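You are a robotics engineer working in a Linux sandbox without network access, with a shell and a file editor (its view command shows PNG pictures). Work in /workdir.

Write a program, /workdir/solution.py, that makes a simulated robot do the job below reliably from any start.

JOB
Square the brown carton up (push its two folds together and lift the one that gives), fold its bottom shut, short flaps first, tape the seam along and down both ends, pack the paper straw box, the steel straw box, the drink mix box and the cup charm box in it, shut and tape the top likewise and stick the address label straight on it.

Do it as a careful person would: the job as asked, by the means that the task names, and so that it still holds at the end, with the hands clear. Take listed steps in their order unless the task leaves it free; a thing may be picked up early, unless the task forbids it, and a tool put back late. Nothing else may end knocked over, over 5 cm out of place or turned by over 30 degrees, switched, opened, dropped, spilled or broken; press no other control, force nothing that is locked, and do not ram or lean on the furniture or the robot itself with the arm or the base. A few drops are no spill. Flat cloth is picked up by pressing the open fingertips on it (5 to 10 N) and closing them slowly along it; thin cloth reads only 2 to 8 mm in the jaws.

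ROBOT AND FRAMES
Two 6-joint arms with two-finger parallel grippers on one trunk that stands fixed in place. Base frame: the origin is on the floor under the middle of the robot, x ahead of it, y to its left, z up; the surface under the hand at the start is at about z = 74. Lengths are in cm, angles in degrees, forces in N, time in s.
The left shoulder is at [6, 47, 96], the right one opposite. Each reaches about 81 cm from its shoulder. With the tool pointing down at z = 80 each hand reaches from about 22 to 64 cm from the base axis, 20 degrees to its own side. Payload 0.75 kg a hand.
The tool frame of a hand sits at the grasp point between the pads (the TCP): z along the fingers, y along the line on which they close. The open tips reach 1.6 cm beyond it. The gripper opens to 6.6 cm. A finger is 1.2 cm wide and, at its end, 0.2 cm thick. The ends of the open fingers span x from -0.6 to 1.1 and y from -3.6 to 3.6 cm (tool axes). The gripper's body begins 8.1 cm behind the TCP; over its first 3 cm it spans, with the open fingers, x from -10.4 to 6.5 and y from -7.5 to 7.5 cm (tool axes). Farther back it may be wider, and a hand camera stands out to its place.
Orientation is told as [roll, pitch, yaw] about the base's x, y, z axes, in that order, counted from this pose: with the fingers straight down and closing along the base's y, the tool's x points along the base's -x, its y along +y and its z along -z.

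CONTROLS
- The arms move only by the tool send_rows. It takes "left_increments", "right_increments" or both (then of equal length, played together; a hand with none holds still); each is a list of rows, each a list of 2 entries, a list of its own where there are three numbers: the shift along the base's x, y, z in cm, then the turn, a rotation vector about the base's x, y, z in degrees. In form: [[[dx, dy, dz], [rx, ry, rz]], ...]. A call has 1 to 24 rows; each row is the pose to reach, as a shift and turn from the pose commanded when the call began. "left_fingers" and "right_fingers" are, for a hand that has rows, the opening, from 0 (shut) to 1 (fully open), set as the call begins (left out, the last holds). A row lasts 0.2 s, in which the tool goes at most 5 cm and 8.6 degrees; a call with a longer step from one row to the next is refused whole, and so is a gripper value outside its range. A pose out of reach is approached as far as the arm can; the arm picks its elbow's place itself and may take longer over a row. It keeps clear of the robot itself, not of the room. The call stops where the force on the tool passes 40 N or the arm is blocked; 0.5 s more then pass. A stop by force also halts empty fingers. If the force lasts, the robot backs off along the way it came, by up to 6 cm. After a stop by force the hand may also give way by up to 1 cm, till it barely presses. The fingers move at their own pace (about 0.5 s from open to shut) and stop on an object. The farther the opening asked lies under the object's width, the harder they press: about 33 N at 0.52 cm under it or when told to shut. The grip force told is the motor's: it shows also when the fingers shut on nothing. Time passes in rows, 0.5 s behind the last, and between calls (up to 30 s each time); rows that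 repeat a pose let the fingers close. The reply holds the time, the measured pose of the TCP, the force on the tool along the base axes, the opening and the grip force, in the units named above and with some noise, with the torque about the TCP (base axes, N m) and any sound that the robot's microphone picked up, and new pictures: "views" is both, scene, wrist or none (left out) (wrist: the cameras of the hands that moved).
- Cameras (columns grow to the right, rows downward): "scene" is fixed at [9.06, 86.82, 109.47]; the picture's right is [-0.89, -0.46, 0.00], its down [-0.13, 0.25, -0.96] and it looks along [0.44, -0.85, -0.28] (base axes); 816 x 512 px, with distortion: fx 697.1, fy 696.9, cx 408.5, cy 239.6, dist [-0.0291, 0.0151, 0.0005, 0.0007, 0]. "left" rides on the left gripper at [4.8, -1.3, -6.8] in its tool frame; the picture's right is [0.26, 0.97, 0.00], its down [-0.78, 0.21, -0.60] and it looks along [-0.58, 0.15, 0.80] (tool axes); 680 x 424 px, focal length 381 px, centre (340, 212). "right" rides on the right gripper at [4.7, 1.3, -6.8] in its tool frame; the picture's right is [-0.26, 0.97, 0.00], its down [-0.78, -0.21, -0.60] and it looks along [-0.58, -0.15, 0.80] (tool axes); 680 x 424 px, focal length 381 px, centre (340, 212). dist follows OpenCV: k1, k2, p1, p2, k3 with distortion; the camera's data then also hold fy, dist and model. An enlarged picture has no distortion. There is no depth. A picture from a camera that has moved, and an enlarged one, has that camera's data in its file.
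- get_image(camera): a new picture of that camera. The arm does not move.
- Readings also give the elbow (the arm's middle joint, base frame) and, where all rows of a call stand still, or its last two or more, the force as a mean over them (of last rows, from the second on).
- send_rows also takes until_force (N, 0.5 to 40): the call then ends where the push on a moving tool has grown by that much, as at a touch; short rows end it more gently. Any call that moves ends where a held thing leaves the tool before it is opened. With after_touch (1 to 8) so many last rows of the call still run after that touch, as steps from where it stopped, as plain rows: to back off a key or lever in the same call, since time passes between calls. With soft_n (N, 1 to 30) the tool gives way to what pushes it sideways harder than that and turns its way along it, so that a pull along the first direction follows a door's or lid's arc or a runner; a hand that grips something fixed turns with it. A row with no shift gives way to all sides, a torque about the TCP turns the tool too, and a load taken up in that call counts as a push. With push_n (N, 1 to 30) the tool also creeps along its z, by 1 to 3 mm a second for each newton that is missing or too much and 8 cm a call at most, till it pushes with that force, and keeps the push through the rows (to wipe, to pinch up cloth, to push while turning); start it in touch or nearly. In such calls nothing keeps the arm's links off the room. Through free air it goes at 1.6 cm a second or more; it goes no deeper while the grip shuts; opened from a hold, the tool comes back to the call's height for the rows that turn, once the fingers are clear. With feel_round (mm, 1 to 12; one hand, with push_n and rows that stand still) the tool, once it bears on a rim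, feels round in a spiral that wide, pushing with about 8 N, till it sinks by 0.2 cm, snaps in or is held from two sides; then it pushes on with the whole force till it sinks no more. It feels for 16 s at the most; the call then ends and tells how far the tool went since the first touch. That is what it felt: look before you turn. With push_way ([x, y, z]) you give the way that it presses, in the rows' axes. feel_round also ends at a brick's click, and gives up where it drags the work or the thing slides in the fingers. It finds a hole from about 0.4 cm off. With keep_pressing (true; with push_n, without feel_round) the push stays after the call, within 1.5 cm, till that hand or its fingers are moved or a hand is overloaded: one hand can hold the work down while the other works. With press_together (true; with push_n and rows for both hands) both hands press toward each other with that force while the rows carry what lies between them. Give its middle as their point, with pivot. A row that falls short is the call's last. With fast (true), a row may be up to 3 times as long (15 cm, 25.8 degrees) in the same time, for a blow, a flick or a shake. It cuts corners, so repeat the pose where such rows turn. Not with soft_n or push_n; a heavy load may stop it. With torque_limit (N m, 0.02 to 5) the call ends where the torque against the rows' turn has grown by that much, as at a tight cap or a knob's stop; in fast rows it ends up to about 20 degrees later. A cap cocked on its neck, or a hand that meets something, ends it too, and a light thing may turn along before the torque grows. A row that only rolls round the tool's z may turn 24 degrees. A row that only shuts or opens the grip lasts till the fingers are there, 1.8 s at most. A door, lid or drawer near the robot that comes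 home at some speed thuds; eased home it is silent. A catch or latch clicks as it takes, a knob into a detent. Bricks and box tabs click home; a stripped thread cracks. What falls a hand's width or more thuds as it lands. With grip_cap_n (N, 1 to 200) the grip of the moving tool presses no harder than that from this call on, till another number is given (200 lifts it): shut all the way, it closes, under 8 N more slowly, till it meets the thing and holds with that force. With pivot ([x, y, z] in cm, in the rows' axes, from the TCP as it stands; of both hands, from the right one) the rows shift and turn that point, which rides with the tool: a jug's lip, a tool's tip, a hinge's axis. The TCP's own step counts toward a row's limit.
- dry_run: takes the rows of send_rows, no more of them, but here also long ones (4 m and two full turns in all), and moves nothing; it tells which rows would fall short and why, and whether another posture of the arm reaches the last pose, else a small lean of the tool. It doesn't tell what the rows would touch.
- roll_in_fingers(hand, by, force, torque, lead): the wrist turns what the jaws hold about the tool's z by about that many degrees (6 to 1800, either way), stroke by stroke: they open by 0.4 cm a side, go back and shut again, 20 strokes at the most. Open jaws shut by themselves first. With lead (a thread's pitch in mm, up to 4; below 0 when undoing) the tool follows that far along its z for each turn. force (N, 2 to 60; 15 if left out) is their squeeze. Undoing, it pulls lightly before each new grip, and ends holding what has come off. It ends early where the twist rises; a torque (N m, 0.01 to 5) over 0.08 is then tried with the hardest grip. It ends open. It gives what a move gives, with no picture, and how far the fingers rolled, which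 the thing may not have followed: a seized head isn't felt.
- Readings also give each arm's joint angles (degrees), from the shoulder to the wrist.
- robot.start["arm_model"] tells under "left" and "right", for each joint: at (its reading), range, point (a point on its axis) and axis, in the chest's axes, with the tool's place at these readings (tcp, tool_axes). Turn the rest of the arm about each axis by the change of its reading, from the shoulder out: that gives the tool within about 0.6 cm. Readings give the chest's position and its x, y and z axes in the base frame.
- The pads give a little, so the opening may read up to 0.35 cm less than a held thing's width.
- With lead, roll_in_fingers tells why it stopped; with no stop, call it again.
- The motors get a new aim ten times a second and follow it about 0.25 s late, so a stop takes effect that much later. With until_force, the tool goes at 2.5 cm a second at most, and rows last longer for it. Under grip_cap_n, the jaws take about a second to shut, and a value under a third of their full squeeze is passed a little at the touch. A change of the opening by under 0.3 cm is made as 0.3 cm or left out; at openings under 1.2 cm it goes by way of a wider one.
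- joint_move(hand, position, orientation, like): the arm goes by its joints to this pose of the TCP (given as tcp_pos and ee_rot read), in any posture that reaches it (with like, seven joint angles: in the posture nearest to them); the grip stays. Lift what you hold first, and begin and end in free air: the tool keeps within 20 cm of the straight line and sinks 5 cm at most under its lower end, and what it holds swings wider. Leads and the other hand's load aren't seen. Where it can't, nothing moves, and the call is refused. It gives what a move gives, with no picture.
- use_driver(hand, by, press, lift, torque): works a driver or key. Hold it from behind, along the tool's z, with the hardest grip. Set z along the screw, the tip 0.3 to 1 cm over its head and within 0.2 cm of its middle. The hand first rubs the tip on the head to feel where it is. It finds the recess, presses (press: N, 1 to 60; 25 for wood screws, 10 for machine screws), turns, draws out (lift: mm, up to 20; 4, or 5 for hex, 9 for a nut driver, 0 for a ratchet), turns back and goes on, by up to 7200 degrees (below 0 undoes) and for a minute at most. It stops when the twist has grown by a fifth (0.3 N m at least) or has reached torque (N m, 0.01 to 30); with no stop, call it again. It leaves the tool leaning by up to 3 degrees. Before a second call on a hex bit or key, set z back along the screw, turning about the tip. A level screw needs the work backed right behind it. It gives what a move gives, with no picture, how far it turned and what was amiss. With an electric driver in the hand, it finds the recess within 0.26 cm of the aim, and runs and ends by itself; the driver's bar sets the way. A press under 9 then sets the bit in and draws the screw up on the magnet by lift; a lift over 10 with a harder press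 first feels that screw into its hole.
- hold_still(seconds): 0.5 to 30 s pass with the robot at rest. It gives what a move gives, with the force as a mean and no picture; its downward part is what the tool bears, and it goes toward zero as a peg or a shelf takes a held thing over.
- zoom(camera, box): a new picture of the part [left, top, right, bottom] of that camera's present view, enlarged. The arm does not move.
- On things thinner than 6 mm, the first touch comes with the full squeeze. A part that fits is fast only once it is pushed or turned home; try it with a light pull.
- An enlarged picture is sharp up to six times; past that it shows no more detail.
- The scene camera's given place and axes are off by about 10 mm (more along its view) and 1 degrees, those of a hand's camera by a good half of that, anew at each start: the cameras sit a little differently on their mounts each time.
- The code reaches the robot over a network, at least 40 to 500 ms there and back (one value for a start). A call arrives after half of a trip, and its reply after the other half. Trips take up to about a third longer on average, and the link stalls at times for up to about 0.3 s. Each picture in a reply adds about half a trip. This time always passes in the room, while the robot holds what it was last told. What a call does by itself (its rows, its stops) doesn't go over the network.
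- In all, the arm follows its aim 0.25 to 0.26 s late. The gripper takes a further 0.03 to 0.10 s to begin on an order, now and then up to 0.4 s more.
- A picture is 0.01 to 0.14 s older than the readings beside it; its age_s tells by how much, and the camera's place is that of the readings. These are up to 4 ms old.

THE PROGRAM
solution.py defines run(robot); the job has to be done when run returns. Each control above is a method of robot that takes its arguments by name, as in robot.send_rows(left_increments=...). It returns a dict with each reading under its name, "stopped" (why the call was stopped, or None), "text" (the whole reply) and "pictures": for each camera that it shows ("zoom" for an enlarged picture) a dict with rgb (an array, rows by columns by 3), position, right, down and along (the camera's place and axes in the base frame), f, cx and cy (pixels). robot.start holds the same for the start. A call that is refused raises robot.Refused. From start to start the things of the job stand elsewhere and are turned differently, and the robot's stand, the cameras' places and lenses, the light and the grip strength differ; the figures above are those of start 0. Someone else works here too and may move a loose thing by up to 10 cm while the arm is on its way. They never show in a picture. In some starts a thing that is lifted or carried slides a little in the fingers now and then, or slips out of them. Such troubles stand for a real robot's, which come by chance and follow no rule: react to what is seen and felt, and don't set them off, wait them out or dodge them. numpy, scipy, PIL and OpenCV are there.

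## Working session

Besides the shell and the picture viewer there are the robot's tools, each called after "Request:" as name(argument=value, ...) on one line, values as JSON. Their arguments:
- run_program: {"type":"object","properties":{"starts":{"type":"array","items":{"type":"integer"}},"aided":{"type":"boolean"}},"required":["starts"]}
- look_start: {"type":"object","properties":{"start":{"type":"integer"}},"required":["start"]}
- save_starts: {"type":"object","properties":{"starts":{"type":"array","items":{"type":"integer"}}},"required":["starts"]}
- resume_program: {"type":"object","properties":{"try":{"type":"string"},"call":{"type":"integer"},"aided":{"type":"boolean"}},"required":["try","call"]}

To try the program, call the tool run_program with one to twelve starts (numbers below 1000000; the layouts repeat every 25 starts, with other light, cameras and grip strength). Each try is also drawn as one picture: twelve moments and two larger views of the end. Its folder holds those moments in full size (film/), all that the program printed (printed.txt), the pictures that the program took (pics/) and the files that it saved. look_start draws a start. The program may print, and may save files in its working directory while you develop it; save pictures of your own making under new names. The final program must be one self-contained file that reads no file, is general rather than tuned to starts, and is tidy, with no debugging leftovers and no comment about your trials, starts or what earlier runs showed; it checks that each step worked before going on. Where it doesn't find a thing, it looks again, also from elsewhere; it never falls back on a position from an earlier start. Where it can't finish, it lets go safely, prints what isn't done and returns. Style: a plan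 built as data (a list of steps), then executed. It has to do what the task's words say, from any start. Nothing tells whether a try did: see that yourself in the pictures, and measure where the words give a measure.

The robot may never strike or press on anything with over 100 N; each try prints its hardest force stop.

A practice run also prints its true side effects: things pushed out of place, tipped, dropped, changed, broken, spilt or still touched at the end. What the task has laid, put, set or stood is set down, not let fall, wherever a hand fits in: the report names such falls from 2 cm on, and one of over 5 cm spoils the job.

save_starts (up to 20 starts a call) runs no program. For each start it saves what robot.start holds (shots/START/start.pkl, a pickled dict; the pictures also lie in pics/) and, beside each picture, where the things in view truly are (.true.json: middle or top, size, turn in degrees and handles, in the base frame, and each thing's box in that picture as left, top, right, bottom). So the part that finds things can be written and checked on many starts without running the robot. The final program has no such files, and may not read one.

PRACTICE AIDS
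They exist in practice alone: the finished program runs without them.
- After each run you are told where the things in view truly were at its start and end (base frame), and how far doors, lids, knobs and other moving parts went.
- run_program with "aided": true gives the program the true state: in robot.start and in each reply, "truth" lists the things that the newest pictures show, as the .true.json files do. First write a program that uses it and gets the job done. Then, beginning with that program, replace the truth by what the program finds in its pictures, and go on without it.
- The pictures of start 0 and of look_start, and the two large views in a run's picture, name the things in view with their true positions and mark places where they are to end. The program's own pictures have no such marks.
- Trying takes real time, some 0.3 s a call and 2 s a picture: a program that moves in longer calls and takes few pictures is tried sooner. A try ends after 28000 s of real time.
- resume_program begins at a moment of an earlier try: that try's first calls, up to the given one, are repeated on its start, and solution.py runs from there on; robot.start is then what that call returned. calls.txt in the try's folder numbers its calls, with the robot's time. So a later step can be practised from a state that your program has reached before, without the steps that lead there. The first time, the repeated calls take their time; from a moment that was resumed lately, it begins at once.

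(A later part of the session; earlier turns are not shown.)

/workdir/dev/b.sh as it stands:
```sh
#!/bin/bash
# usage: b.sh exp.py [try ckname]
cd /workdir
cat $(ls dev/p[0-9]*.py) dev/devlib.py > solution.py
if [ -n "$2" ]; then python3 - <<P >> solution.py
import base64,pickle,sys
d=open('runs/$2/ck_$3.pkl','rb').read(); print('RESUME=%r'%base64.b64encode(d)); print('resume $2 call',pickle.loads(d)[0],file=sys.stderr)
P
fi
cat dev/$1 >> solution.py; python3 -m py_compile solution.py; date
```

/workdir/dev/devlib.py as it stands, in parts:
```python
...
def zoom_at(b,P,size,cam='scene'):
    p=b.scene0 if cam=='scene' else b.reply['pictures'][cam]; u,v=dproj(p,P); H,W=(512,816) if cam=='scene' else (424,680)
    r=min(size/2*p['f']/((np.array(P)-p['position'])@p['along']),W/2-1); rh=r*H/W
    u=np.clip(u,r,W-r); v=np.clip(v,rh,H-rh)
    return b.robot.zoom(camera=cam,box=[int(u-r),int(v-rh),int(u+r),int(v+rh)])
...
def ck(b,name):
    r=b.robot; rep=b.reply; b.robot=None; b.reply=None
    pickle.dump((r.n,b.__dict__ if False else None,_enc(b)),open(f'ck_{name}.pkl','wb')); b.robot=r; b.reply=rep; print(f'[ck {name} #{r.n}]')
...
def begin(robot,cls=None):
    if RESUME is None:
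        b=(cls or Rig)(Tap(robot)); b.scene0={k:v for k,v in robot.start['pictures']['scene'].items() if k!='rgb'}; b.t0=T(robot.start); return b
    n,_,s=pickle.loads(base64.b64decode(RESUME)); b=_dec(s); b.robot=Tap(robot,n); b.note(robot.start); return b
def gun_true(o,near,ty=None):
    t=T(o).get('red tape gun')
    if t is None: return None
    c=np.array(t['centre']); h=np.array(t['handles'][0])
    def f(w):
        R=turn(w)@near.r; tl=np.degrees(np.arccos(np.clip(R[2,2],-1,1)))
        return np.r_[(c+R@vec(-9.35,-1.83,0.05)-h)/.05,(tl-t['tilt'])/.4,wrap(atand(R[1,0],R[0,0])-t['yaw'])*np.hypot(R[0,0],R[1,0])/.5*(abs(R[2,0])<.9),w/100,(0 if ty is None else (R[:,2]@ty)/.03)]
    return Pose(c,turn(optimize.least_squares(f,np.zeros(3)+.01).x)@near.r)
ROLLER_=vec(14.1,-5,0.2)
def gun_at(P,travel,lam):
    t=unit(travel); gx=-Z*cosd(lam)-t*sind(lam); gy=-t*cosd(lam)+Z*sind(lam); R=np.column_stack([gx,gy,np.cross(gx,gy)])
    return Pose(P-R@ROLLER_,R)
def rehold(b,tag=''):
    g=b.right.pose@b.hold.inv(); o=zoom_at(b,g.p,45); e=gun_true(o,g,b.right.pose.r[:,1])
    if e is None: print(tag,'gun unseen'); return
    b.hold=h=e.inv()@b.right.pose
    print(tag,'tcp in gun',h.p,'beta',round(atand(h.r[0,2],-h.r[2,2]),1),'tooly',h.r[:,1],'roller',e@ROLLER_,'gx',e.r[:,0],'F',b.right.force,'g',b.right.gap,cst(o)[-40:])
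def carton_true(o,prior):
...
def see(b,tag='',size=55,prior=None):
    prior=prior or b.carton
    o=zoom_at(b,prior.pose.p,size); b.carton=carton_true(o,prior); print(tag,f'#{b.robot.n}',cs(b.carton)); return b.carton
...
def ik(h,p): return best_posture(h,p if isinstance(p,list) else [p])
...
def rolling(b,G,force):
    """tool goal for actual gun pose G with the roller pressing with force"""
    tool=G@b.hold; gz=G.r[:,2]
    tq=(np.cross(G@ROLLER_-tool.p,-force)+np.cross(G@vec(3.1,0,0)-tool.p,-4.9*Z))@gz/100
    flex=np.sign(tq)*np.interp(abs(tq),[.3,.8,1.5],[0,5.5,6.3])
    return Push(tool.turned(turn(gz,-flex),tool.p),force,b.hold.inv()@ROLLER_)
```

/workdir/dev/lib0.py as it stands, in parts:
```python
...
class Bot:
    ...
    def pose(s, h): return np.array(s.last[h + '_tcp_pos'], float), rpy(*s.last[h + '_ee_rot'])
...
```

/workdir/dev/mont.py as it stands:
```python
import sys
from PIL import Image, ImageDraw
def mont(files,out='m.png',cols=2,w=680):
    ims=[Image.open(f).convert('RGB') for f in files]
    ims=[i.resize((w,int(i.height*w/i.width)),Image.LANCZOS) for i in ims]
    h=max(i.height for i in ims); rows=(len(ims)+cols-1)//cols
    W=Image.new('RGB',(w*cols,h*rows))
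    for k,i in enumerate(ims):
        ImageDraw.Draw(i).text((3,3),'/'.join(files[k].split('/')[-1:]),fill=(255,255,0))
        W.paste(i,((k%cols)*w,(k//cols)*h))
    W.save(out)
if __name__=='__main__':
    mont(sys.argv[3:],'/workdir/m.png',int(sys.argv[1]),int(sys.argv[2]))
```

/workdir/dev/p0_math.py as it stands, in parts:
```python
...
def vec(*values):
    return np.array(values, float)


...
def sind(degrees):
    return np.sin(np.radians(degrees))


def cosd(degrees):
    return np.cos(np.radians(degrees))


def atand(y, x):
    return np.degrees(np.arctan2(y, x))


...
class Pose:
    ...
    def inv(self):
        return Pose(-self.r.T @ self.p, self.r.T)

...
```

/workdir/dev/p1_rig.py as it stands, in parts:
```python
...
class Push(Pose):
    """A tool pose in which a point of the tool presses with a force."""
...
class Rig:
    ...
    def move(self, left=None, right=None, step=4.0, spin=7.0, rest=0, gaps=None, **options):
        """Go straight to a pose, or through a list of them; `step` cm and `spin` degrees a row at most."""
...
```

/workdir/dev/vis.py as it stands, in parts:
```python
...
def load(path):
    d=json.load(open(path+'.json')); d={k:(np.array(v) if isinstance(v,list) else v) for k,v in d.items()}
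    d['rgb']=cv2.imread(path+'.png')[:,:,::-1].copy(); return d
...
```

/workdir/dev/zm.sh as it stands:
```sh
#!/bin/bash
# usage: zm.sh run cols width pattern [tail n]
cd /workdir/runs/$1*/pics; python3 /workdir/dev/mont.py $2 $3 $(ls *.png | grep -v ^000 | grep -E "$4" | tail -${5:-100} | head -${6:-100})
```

View /workdir/m.png

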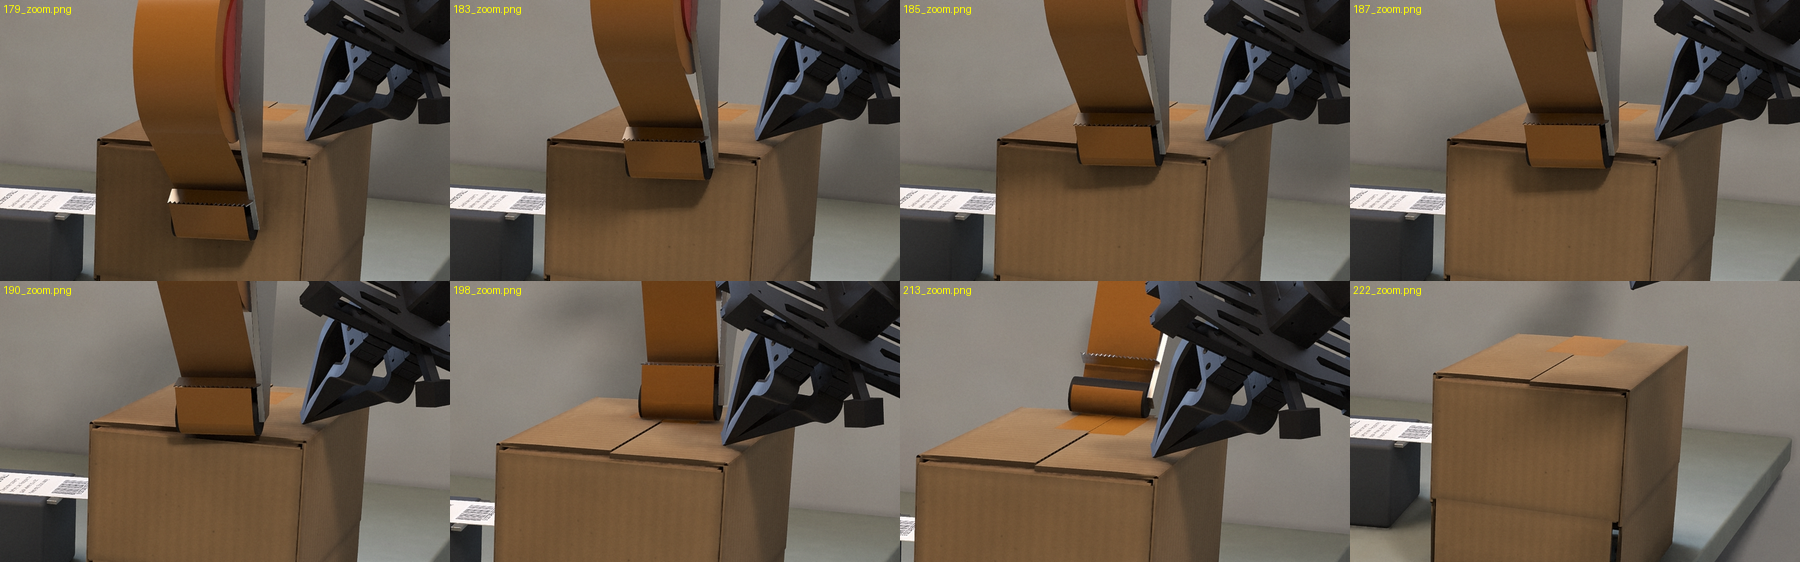

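```bash
cd /workdir
python3 - <<'E'
import pickle,numpy as np,json
np.set_printoptions(precision=2,suppress=True)
for s in range(27):
    d=pickle.load(open(f'shots/{s}/start.pkl','rb')); p=d['pictures']['scene']
    t={x['name']:x for x in json.load(open([f for f in __import__('glob').glob(f'shots/{s}/**/*scene.true.json',recursive=True)][0]))['things']}
    print(s,np.array(p['position']).round(0),np.array(p['along']),round(p['f']),p['rgb'].shape[:2],'label',t.get('address label',{}).get('centre'),t.get('address label',{}).get('yaw'),'L',np.round(d['left_tcp_pos']),'R',np.round(d['right_tcp_pos']))
E
cd shots; python3 ../dev/mont.py 5 380 $(for s in 1 2 3 4 5 6 7 8 9 10 11 12 13 14 19; do ls $s/pics/*scene.png; done)
```

```text
0 [  9.  87. 109.] [ 0.44 -0.85 -0.28] 697 (512, 816) label [59.3, -26.8, 81.5] -80.0 L [ 38.  34. 107.] R [ 28.  -4. 104.]
1 [ 21. 127. 110.] [ 0.22 -0.95 -0.2 ] 697 (512, 816) label [59.4, -27.0, 81.5] -90.0 L [ 45.  36. 101.] R [35. -6. 97.]
2 [ 12.  87. 112.] [ 0.37 -0.86 -0.34] 697 (512, 816) label [58.0, -27.1, 81.5] -89.0 L [ 37.  30. 105.] R [35. -3. 97.]
3 [ 11.  77. 117.] [ 0.39 -0.83 -0.41] 697 (512, 816) label [59.2, -37.1, 81.5] -80.0 L [ 35.  22. 106.] R [ 27. -10. 106.]
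4 [  6.  76. 107.] [ 0.49 -0.84 -0.25] 697 (512, 816) label [59.4, -37.0, 81.5] -90.0 L [ 32.  16. 105.] R [ 27.  -9. 105.]
5 [ 21.  88. 133.] [ 0.22 -0.75 -0.62] 654 (512, 816) label [54.1, -22.1, 81.5] -83.0 L [ 33.  40. 105.] R [ 40. -60.  94.]
6 [ 26.  90. 129.] [ 0.18 -0.8  -0.57] 630 (512, 816) label [54.4, -22.0, 81.5] -90.0 L [ 33.  33. 101.] R [ 40. -60.  94.]
7 [  1.  73. 119.] [ 0.55 -0.74 -0.39] 683 (512, 816) label [58.3, -37.3, 81.5] -86.0 L [ 27.  11. 107.] R [34. -9. 98.]
8 [  1.  75. 123.] [ 0.48 -0.76 -0.44] 671 (512, 816) label [60.1, -32.2, 81.5] -89.0 L [44. 24. 97.] R [ 33. -12. 104.]
9 [-26.  49. 123.] [ 0.76 -0.52 -0.39] 697 (512, 816) label [51.0, -36.4, 81.5] -93.0 L [43. 25. 99.] R [ 28.  -8. 106.]
10 [  4.  80. 106.] [ 0.44 -0.86 -0.25] 697 (512, 816) label [54.3, -32.5, 81.5] -88.0 L [ 34.  25. 107.] R [ 28.  -7. 105.]
11 [  9.  75. 119.] [ 0.36 -0.83 -0.42] 645 (512, 816) label [51.8, -36.9, 81.5] -84.0 L [ 36.  20. 105.] R [ 34. -10. 103.]
12 [ 29.  77. 114.] [ 0.18 -0.92 -0.35] 649 (512, 816) label [56.3, -41.9, 81.5] -81.0 L [ 28.   9. 106.] R [ 38. -18.  97.]
13 [ 15.  78. 118.] [ 0.32 -0.85 -0.42] 601 (512, 816) label [52.9, -37.4, 81.5] -88.0 L [ 32.  14. 103.] R [ 33. -12.  98.]
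14 [  3.  87. 117.] [ 0.43 -0.82 -0.37] 668 (512, 816) label [54.4, -27.0, 81.5] -90.0 L [40. 37. 98.] R [ 35.  -3. 100.]
15 [ 29.  79. 126.] [ 0.17 -0.85 -0.5 ] 601 (512, 816) label [58.6, -36.4, 81.5] -87.0 L [ 27.  11. 107.] R [ 33. -12. 104.]
16 [-11. 111. 133.] [ 0.43 -0.81 -0.39] 697 (512, 816) label [52.2, -26.4, 81.5] -86.0 L [42. 34. 98.] R [ 29.  -1. 106.]
17 [  6.  77. 115.] [ 0.4  -0.84 -0.38] 697 (512, 816) label [53.3, -37.6, 81.5] -87.0 L [ 32.  14. 102.] R [ 33. -13. 100.]
18 [ -9. 118. 111.] [ 0.46 -0.87 -0.2 ] 697 (512, 816) label [52.9, -26.5, 81.5] -85.0 L [45. 39. 97.] R [35. -4. 97.]
19 [ 11. -74. 126.] [ 0.42  0.79 -0.45] 692 (512, 816) label [51.7, -36.7, 81.5] -87.0 L [ 32.  16. 107.] R [ 32. -14. 102.]
20 [-14. 109. 127.] [ 0.43 -0.83 -0.35] 697 (512, 816) label [54.4, -32.0, 81.5] -90.0 L [ 38.  26. 103.] R [ 33. -11. 100.]
21 [ 12.  86. 111.] [ 0.32 -0.89 -0.32] 697 (512, 816) label [54.6, -31.5, 81.5] -83.0 L [ 39.  22. 101.] R [ 28.  -7. 107.]
22 [  2.  84. 110.] [ 0.49 -0.82 -0.3 ] 685 (512, 816) label [54.4, -27.0, 81.5] -90.0 L [ 43.  37. 104.] R [35. -3. 98.]
23 [ 10.  80. 122.] [ 0.34 -0.83 -0.44] 665 (512, 816) label [54.1, -31.5, 81.5] -85.0 L [ 34.  24. 106.] R [ 34.  -9. 102.]
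24 [  7.  83. 111.] [ 0.37 -0.87 -0.33] 683 (512, 816) label [52.0, -32.2, 81.5] -93.0 L [ 35.  24. 103.] R [ 35.  -4. 103.]
25 [ 12.  86. 118.] [ 0.39 -0.83 -0.39] 697 (512, 816) label [59.3, -26.8, 81.5] -80.0 L [ 41.  32. 107.] R [ 28.  -6. 105.]
26 [ -1.  77. 117.] [ 0.63 -0.69 -0.36] 697 (512, 816) label [59.4, -27.0, 81.5] -90.0 L [ 42.  27. 100.] R [28. -6. 95.]
```

View /workdir/m.png

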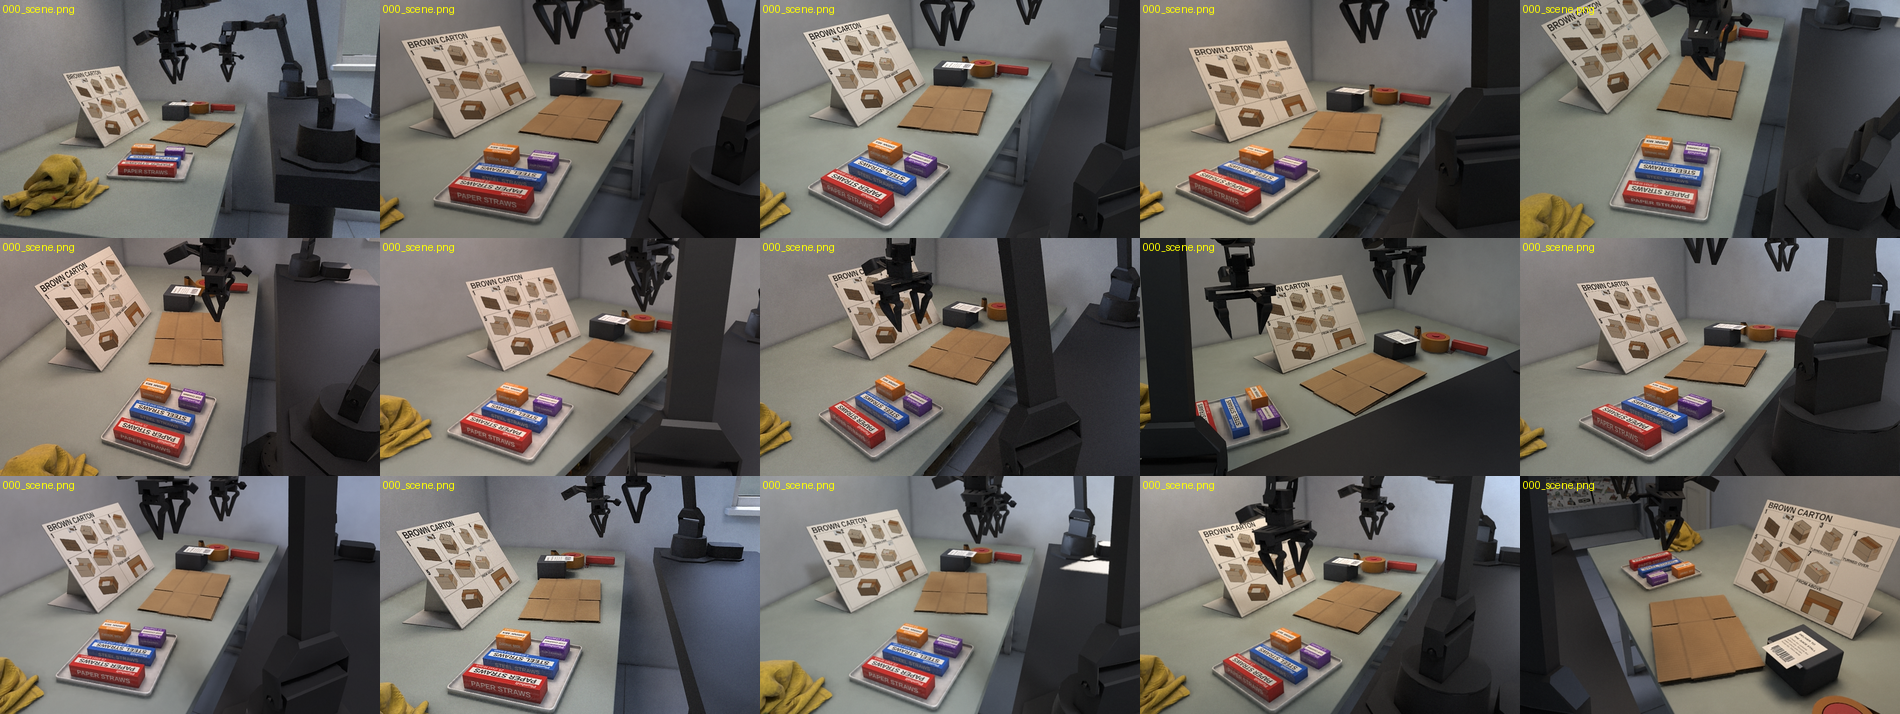

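```bash
cd /workdir; cat > dev/e23.py <<'E'
def run(robot):
    b=begin(robot); c=b.carton; ex,ey,_=c.pose.r.T
    top=c.pose@vec(0,0,-4.98)
    def at(x,z,psi,lam,F,off=0):
        n=ex*cosd(psi)+Z*sind(psi)
        return rolling(b,gun_at(top+x*ex+z*Z+(1.25+off)*n,-ex,lam),-F*n)
    def go(*w):
        g=at(*w); b.move(right=g,step=.6,spin=2,rest=1)
        o=zoom_at(b,c.pose@vec(w[0],0,-8),40); t=gun_true(o,b.right.pose@b.hold.inv(),b.right.pose.r[:,1]); r=c.pose.inv()@(t@ROLLER_)
        print(w,'m%.0f'%ik('right',g)[1],'true',r.round(1),'lam %.0f'%atand(t.r[2,1],-t.r[2,0]),'tilt %.1f'%(57*t.r[2,2]),'steer %.1f'%(57*t.r[:,2]@ex),'tq',b.right.torque[0],carton_true(o,c).pose.p.round(1))
    E=10.86
    b.move(left=Push(b.left.goal,-23*Z),rest=1)
    go(E,-4.3,0,10,0,1); rehold(b); go(E,-4.3,0,10,0,.5)
    for w in [(E,-4.3,0,9,6),(E,-2.3,0,10,6),(E,-.7,0,12,6),(E,0,45,15,5),(10,0,90,18,7),(7,0,90,22,7),(4,0,90,25,7),(4,0,90,25,0,.5)]: go(*w)
    rehold(b)
    for w in [(4,0,90,25,0,.5),(4,0,90,25,7),(0,0,90,30,7),(-3,0,90,35,7),(-3,0,90,35,0,.5)]: go(*w)
    rehold(b)
    for w in [(-3,0,90,35,0,.5),(-3,0,90,35,7),(-7,0,90,40,7),(-10,0,90,40,7),(-10,0,90,40,0,1),(-E,0,135,55,0,1.5),(-E,-1.8,180,62,0,1)]: go(*w)
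    for w in [(-E,-1.5,180,62,6),(-E,-3.5,180,62,6),(-E,-5.5,180,62,6),(-E,-5.5,180,62,0,1)]: go(*w)
    ck(b,'down')
    for k in range(3,12,2):
        b.move(right=at(-E,-5.5+k*.7,180,50,0,1+k*.7),step=1,rest=1); print(k)
        if 'snap' in b.reply['text']: break
    b.move(right=at(-E,8,180,40,0,10),step=2)
    b.move(left=[b.left.goal+0*Z,b.left.goal+vec(-3,12,8)],step=2,rest=1); see(b,'end',35)
    ck(b,'taped')
E
dev/b.sh e23.py 048_start0 wall
```

```text
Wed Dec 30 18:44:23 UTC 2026resume 048_start0 call 142
```

Request:
resume_program(try="048_start0", call=142, aided=true)

```text
start 0: the program ran to its end; ended at 325 s after 63 calls; force stops 0; side effects: parcel gun is still touched; picture: runs/050_start0/film.png
truly, at the start (base frame, cm): brown carton middle [49.2, 4.8, 74.2], turned -95.0 degrees; paper straw box middle [52.5, 44.5, 76.0], turned -4.0 degrees; brown carton inside top [45.0, 5.1, 81.3], turned -95.0 degrees; steel straw box middle [52.0, 37.3, 75.6], turned -4.0 degrees; drink mix box middle [56.7, 29.6, 76.2], turned -4.0 degrees; cup charm box middle [46.3, 30.3, 75.9], turned -4.0 degrees; address label middle [59.3, -26.8, 81.5], turned -80.0 degrees; brown carton back bottom flap middle [39.7, -8.4, 75.1], turned to 0.0 degrees (shut 90.0, open 0.0); brown carton right bottom flap middle [39.8, -12.0, 74.4], turned to -0.0 degrees (shut 90.0, open 0.0); brown carton front bottom flap middle [40.8, 5.5, 74.2], turned to 0.0 degrees (shut 90.0, open 0.0); brown carton left bottom flap middle [41.5, 9.0, 74.8], turned to 0.0 degrees (shut 90.0, open 0.0); white goods tray middle [52.0, 37.2, 74.6], turned -94.0 degrees; brown carton back wall middle [48.0, -9.1, 75.1], turned to 178.0 degrees (shut 90.0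, open 0.0); brown carton left wall middle [49.5, 8.3, 74.8], turned to 2.0 degrees (shut 90.0, open 0.0); brown carton back top flap middle [56.4, -9.9, 75.1], turned to 0.0 degrees (shut 90.0, open 0.0); brown carton front top flap middle [57.5, 4.1, 74.2], turned to 0.0 degrees (shut 90.0, open 0.0)
truly, at the end (base frame, cm): brown carton middle [32.6, -18.2, 85.9], turned -88.0 degrees; paper straw box middle [52.5, 44.5, 76.0], turned -4.0 degrees; brown carton inside top [39.8, -17.9, 90.1], turned -88.0 degrees; steel straw box middle [52.0, 37.3, 75.6], turned -4.0 degrees; drink mix box middle [56.7, 29.6, 76.2], turned -4.0 degrees; cup charm box middle [46.3, 30.3, 75.9], turned -4.0 degrees; address label middle [59.3, -26.8, 81.5], turned -80.0 degrees; red tape gun middle [40.4, -45.7, 112.6], turned 89.0 degrees; brown carton left bottom flap middle [39.4, -11.1, 90.3], turned to 89.7 degrees (shut 90.0, open 0.0); brown carton left wall middle [39.4, -7.5, 85.9], turned to 87.2 degrees (shut 90.0, open 0.0); brown carton front bottom flap middle [36.2, -18.0, 90.7], turned to 90.1 degrees (shut 90.0, open 0.0); brown carton back bottom flap middle [43.4, -18.4, 90.7], turned to 90.0 degrees (shut 90.0, open 0.0); brown carton left top flap middle [39.4, -7.5, 77.9], turned to 0.0 degrees (shut 90.0, open 0.0); brown carton back wall middle [47.0, -18.3, 85.9], turned to 92.8 degrees (shut 90.0, open 0.0); brown carton front top flap middle [32.6, -18.2, 77.5], turned to 0.5 degrees (shut 90.0, open 0.0); brown carton right wall middle [40.2, -28.9, 85.9], turned to 87.2 degrees (shut 90.0, open 0.0)
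truly, parts that move: brown carton back bottom flap turns from 90 (shut) to 0 (open) degrees: 0 at the start, 0 to 90 on the way, 90 at the end; brown carton right bottom flap turns from 90 (shut) to 0 (open) degrees: -0 at the start, -0 to -0 on the way, -0 at the end; brown carton front bottom flap turns from 90 (shut) to 0 (open) degrees: 0 at the start, 0 to 90.1 on the way, 90.1 at the end; brown carton left bottom flap turns from 90 (shut) to 0 (open) degrees: 0 at the start, 0 to 89.8 on the way, 89.7 at the end; brown carton back wall turns from 90 (shut) to 0 (open) degrees: 178 at the start, 92.7 to 178 on the way, 92.8 at the end; brown carton left wall turns from 90 (shut) to 0 (open) degrees: 2 at the start, 2 to 87.3 on the way, 87.2 at the end; brown carton back top flap turns from 90 (shut) to 0 (open) degrees: 0 at the start, 0 to 1.2 on the way, 1.1 at the end; brown carton front top flap turns from 90 (shut) to 0 (open) degrees: 0 at the start, 0 to 0.5 on the way, 0.5 at the end
.1 -7.1] lam 26 tilt 0.2 steer -1.0 tq -0.34 [ 39.8 -18.3  85.9]
 tcp in gun [-7.99 -2.02 -1.25] beta 103.0 tooly [ 0.03  1.   -0.03] roller [ 39.72 -13.56  92.93] gx [-0.    0.44 -0.9 ] F [ -2.7  -0.7 -10.6] g 2.17  C=[32.6, -18.2, 85.9] yaw=-88.0 tilt=90
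(4, 0, 90, 25, 0, 0.5) m25 true [ 4.3 -0.  -7. ] lam 25 tilt 0.2 steer 0.0 tq -0.11 [ 39.8 -18.3  85.9]
   >> #168 heard: rip
(4, 0, 90, 25, 7) m25 true [ 4.1 -0.  -6.2] lam 25 tilt 0.2 steer 0.1 tq 0.07 [ 39.8 -18.3  85.9]
   >> #170 heard: rip
(0, 0, 90, 30, 7) m25 true [ 0.1 -0.1 -6.2] lam 30 tilt 0.1 steer -0.1 tq 0.18 [ 39.8 -18.3  85.9]
   >> #172 heard: rip, rip
(-3, 0, 90, 35, 7) m25 true [-2.8  0.2 -6.2] lam 35 tilt 1.0 steer 0.5 tq 0.18 [ 39.8 -18.3  85.9]
(-3, 0, 90, 35, 0, 0.5) m25 true [-2.4  0.5 -7.3] lam 36 tilt 1.1 steer -0.3 tq -0.5 [ 39.8 -18.3  85.9]
 tcp in gun [-7.85 -2.22 -1.48] beta 101.8 tooly [ 0.04  1.   -0.03] roller [ 40.37 -20.63  93.16] gx [ 0.    0.59 -0.81] F [ 0.9  2.4 -8.6] g 2.17  C=[32.6, -18.2, 85.9] yaw=-88.0 tilt=90
(-3, 0, 90, 35, 0, 0.5) m25 true [-2.5  0.2 -7.2] lam 36 tilt 1.1 steer 0.5 tq -0.45 [ 39.8 -18.3  85.9]
   >> #179 heard: rip
(-3, 0, 90, 35, 7) m25 true [-2.8  0.1 -6.2] lam 36 tilt 0.1 steer -0.3 tq 0.49 [ 39.8 -18.3  85.9]
   >> #181 heard: rip, rip
(-7, 0, 90, 40, 7) m25 true [-6.9  0.1 -6.2] lam 40 tilt 1.0 steer 0.2 tq 0.47 [ 39.8 -18.3  85.9]
   >> #183 heard: rip
(-10, 0, 90, 40, 7) m25 true [-9.7  0.3 -6.2] lam 41 tilt 1.0 steer 0.2 tq 0.29 [ 39.8 -18.3  85.9]
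(-10, 0, 90, 40, 0, 1) m25 true [-9.9  0.4 -7.1] lam 40 tilt 1.0 steer -0.4 tq -0.6 [ 39.8 -18.3  85.9]
(-10.86, 0, 135, 55, 0, 1.5) m25 true [-12.5   1.   -7.3] lam 56 tilt 2.0 steer -1.2 tq -0.67 [ 39.8 -18.3  85.9]
(-10.86, -1.8, 180, 62, 0, 1) m25 true [-13.    1.3  -3.6] lam 63 tilt 2.0 steer -2.1 tq -0.52 [ 39.8 -18.3  85.9]
(-10.86, -1.5, 180, 62, 6) m25 true [-12.3   1.1  -4. ] lam 62 tilt 1.0 steer -2.9 tq -0.75 [ 39.8 -18.2  85.9]
   >> #193 heard: rip
(-10.86, -3.5, 180, 62, 6) m25 true [-12.3   1.3  -2. ] lam 62 tilt 1.1 steer -3.1 tq -0.51 [ 39.8 -18.2  85.9]
(-10.86, -5.5, 180, 62, 6) m25 true [-12.3   1.3   0. ] lam 62 tilt 1.1 steer -3.1 tq -0.54 [ 39.8 -18.2  85.9]
(-10.86, -5.5, 180, 62, 0, 1) m25 true [-14.5   1.4   1.4] lam 58 tilt 1.1 steer -3.0 tq -0.22 [ 39.8 -18.2  85.9]
[ck down #198]
3
5
7
   >> #202 heard: snap
9
end #205 p=[ 39.8 -18.2  85.9] ex=[-0.04  1.   -0.  ] ez=[-0. -0. -1.] open=87 bot(f,l,b,r)=[90, 90, 90, 90] top=[0, 0, 1, -1] err=0.1
[ck taped #205]
```

```bash
cd /workdir; cut -c1-130 runs/050_start0/printed.txt | head -30; dev/zm.sh 050 1 800 zoom 1
```

```text
(10.86, -4.3, 0, 10, 0, 1) m25 true [13.3 -1.1 -0.5] lam 10 tilt -2.9 steer 1.6 tq -0.32 [ 39.8 -18.2  85.9]
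 tcp in gun [-8.08 -1.72 -1.23] beta 103.7 tooly [ 0.02  1.   -0.01] roller [38.21 -5.   86.35] gx [-0.06  0.17 -0.98] F [10.3 12.
(10.86, -4.3, 0, 10, 0, 0.5) m25 true [12.6  0.2 -0.4] lam 9 tilt 0.1 steer -0.4 tq -0.35 [ 39.8 -18.2  85.9]
   >> #149 heard: rip
(10.86, -4.3, 0, 9, 6) m25 true [11.9 -0.6 -0.8] lam 8 tilt 0.0 steer 1.0 tq 1.56 [ 39.8 -18.3  85.9]
   >> #151 heard: rip
(10.86, -2.3, 0, 10, 6) m24 true [12.1 -1.  -2.3] lam 9 tilt -0.9 steer 0.3 tq 0.94 [ 39.8 -18.3  85.9]
   >> #153 heard: rip
(10.86, -0.7, 0, 12, 6) m25 true [12.  -1.1 -3.8] lam 11 tilt -0.9 steer 0.2 tq 1.26 [ 39.8 -18.3  85.9]
(10.86, 0, 45, 15, 5) m25 true [11.5 -0.8 -5.4] lam 14 tilt -0.9 steer 0.0 tq 0.31 [ 39.8 -18.3  85.9]
(10, 0, 90, 18, 7) m25 true [11.5 -0.8 -5.5] lam 20 tilt -1.0 steer 0.7 tq 0.21 [ 39.8 -18.3  85.9]
   >> #159 heard: rip
(7, 0, 90, 22, 7) m25 true [ 7.9 -0.4 -6.3] lam 24 tilt -0.8 steer -1.2 tq 0.02 [ 39.8 -18.3  85.9]
   >> #161 heard: rip
(4, 0, 90, 25, 7) m25 true [ 4.9 -0.3 -6.3] lam 27 tilt -0.9 steer -1.2 tq -0.11 [ 39.8 -18.3  85.9]
(4, 0, 90, 25, 0, 0.5) m25 true [ 4.7  0.1 -7.1] lam 26 tilt 0.2 steer -1.0 tq -0.34 [ 39.8 -18.3  85.9]
 tcp in gun [-7.99 -2.02 -1.25] beta 103.0 tooly [ 0.03  1.   -0.03] roller [ 39.72 -13.56  92.93] gx [-0.    0.44 -0.9 ] F [ -2.7
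(4, 0, 90, 25, 0, 0.5) m25 true [ 4.3 -0.  -7. ] lam 25 tilt 0.2 steer 0.0 tq -0.11 [ 39.8 -18.3  85.9]
   >> #168 heard: rip
(4, 0, 90, 25, 7) m25 true [ 4.1 -0.  -6.2] lam 25 tilt 0.2 steer 0.1 tq 0.07 [ 39.8 -18.3  85.9]
   >> #170 heard: rip
(0, 0, 90, 30, 7) m25 true [ 0.1 -0.1 -6.2] lam 30 tilt 0.1 steer -0.1 tq 0.18 [ 39.8 -18.3  85.9]
   >> #172 heard: rip, rip
(-3, 0, 90, 35, 7) m25 true [-2.8  0.2 -6.2] lam 35 tilt 1.0 steer 0.5 tq 0.18 [ 39.8 -18.3  85.9]
(-3, 0, 90, 35, 0, 0.5) m25 true [-2.4  0.5 -7.3] lam 36 tilt 1.1 steer -0.3 tq -0.5 [ 39.8 -18.3  85.9]
 tcp in gun [-7.85 -2.22 -1.48] beta 101.8 tooly [ 0.04  1.   -0.03] roller [ 40.37 -20.63  93.16] gx [ 0.    0.59 -0.81] F [ 0.9 
(-3, 0, 90, 35, 0, 0.5) m25 true [-2.5  0.2 -7.2] lam 36 tilt 1.1 steer 0.5 tq -0.45 [ 39.8 -18.3  85.9]
   >> #179 heard: rip
(-3, 0, 90, 35, 7) m25 true [-2.8  0.1 -6.2] lam 36 tilt 0.1 steer -0.3 tq 0.49 [ 39.8 -18.3  85.9]
   >> #181 heard: rip, rip
```

View /workdir/m.png

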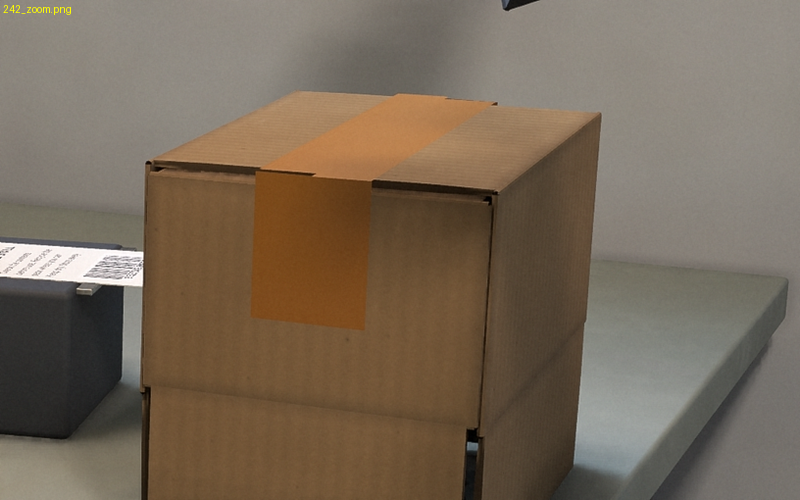

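```bash
cd /workdir; ls; ls dev
```

```text
__pycache__
dev
m.png
pics
runs
shots
solution.py
start0
tab.py
b.sh
clash.py
devlib.py
e1.py
e10.py
e11.py
e12.py
e13.py
e14.py
e15.py
e16.py
e17.py
e18.py
e19.py
e2.py
e20.py
e21.py
e22.py
e23.py
e3.py
e4.py
e5.py
e6.py
e7.py
e8.py
e9.py
fitj.py
fitj2.py
fitj3.py
fitk.py
k1.py
k2.py
k3.py
k4.py
kin.py
lay.py
lib0.py
mont.py
p0_math.py
p1_rig.py
p2_things.py
vis.py
zm.sh
```

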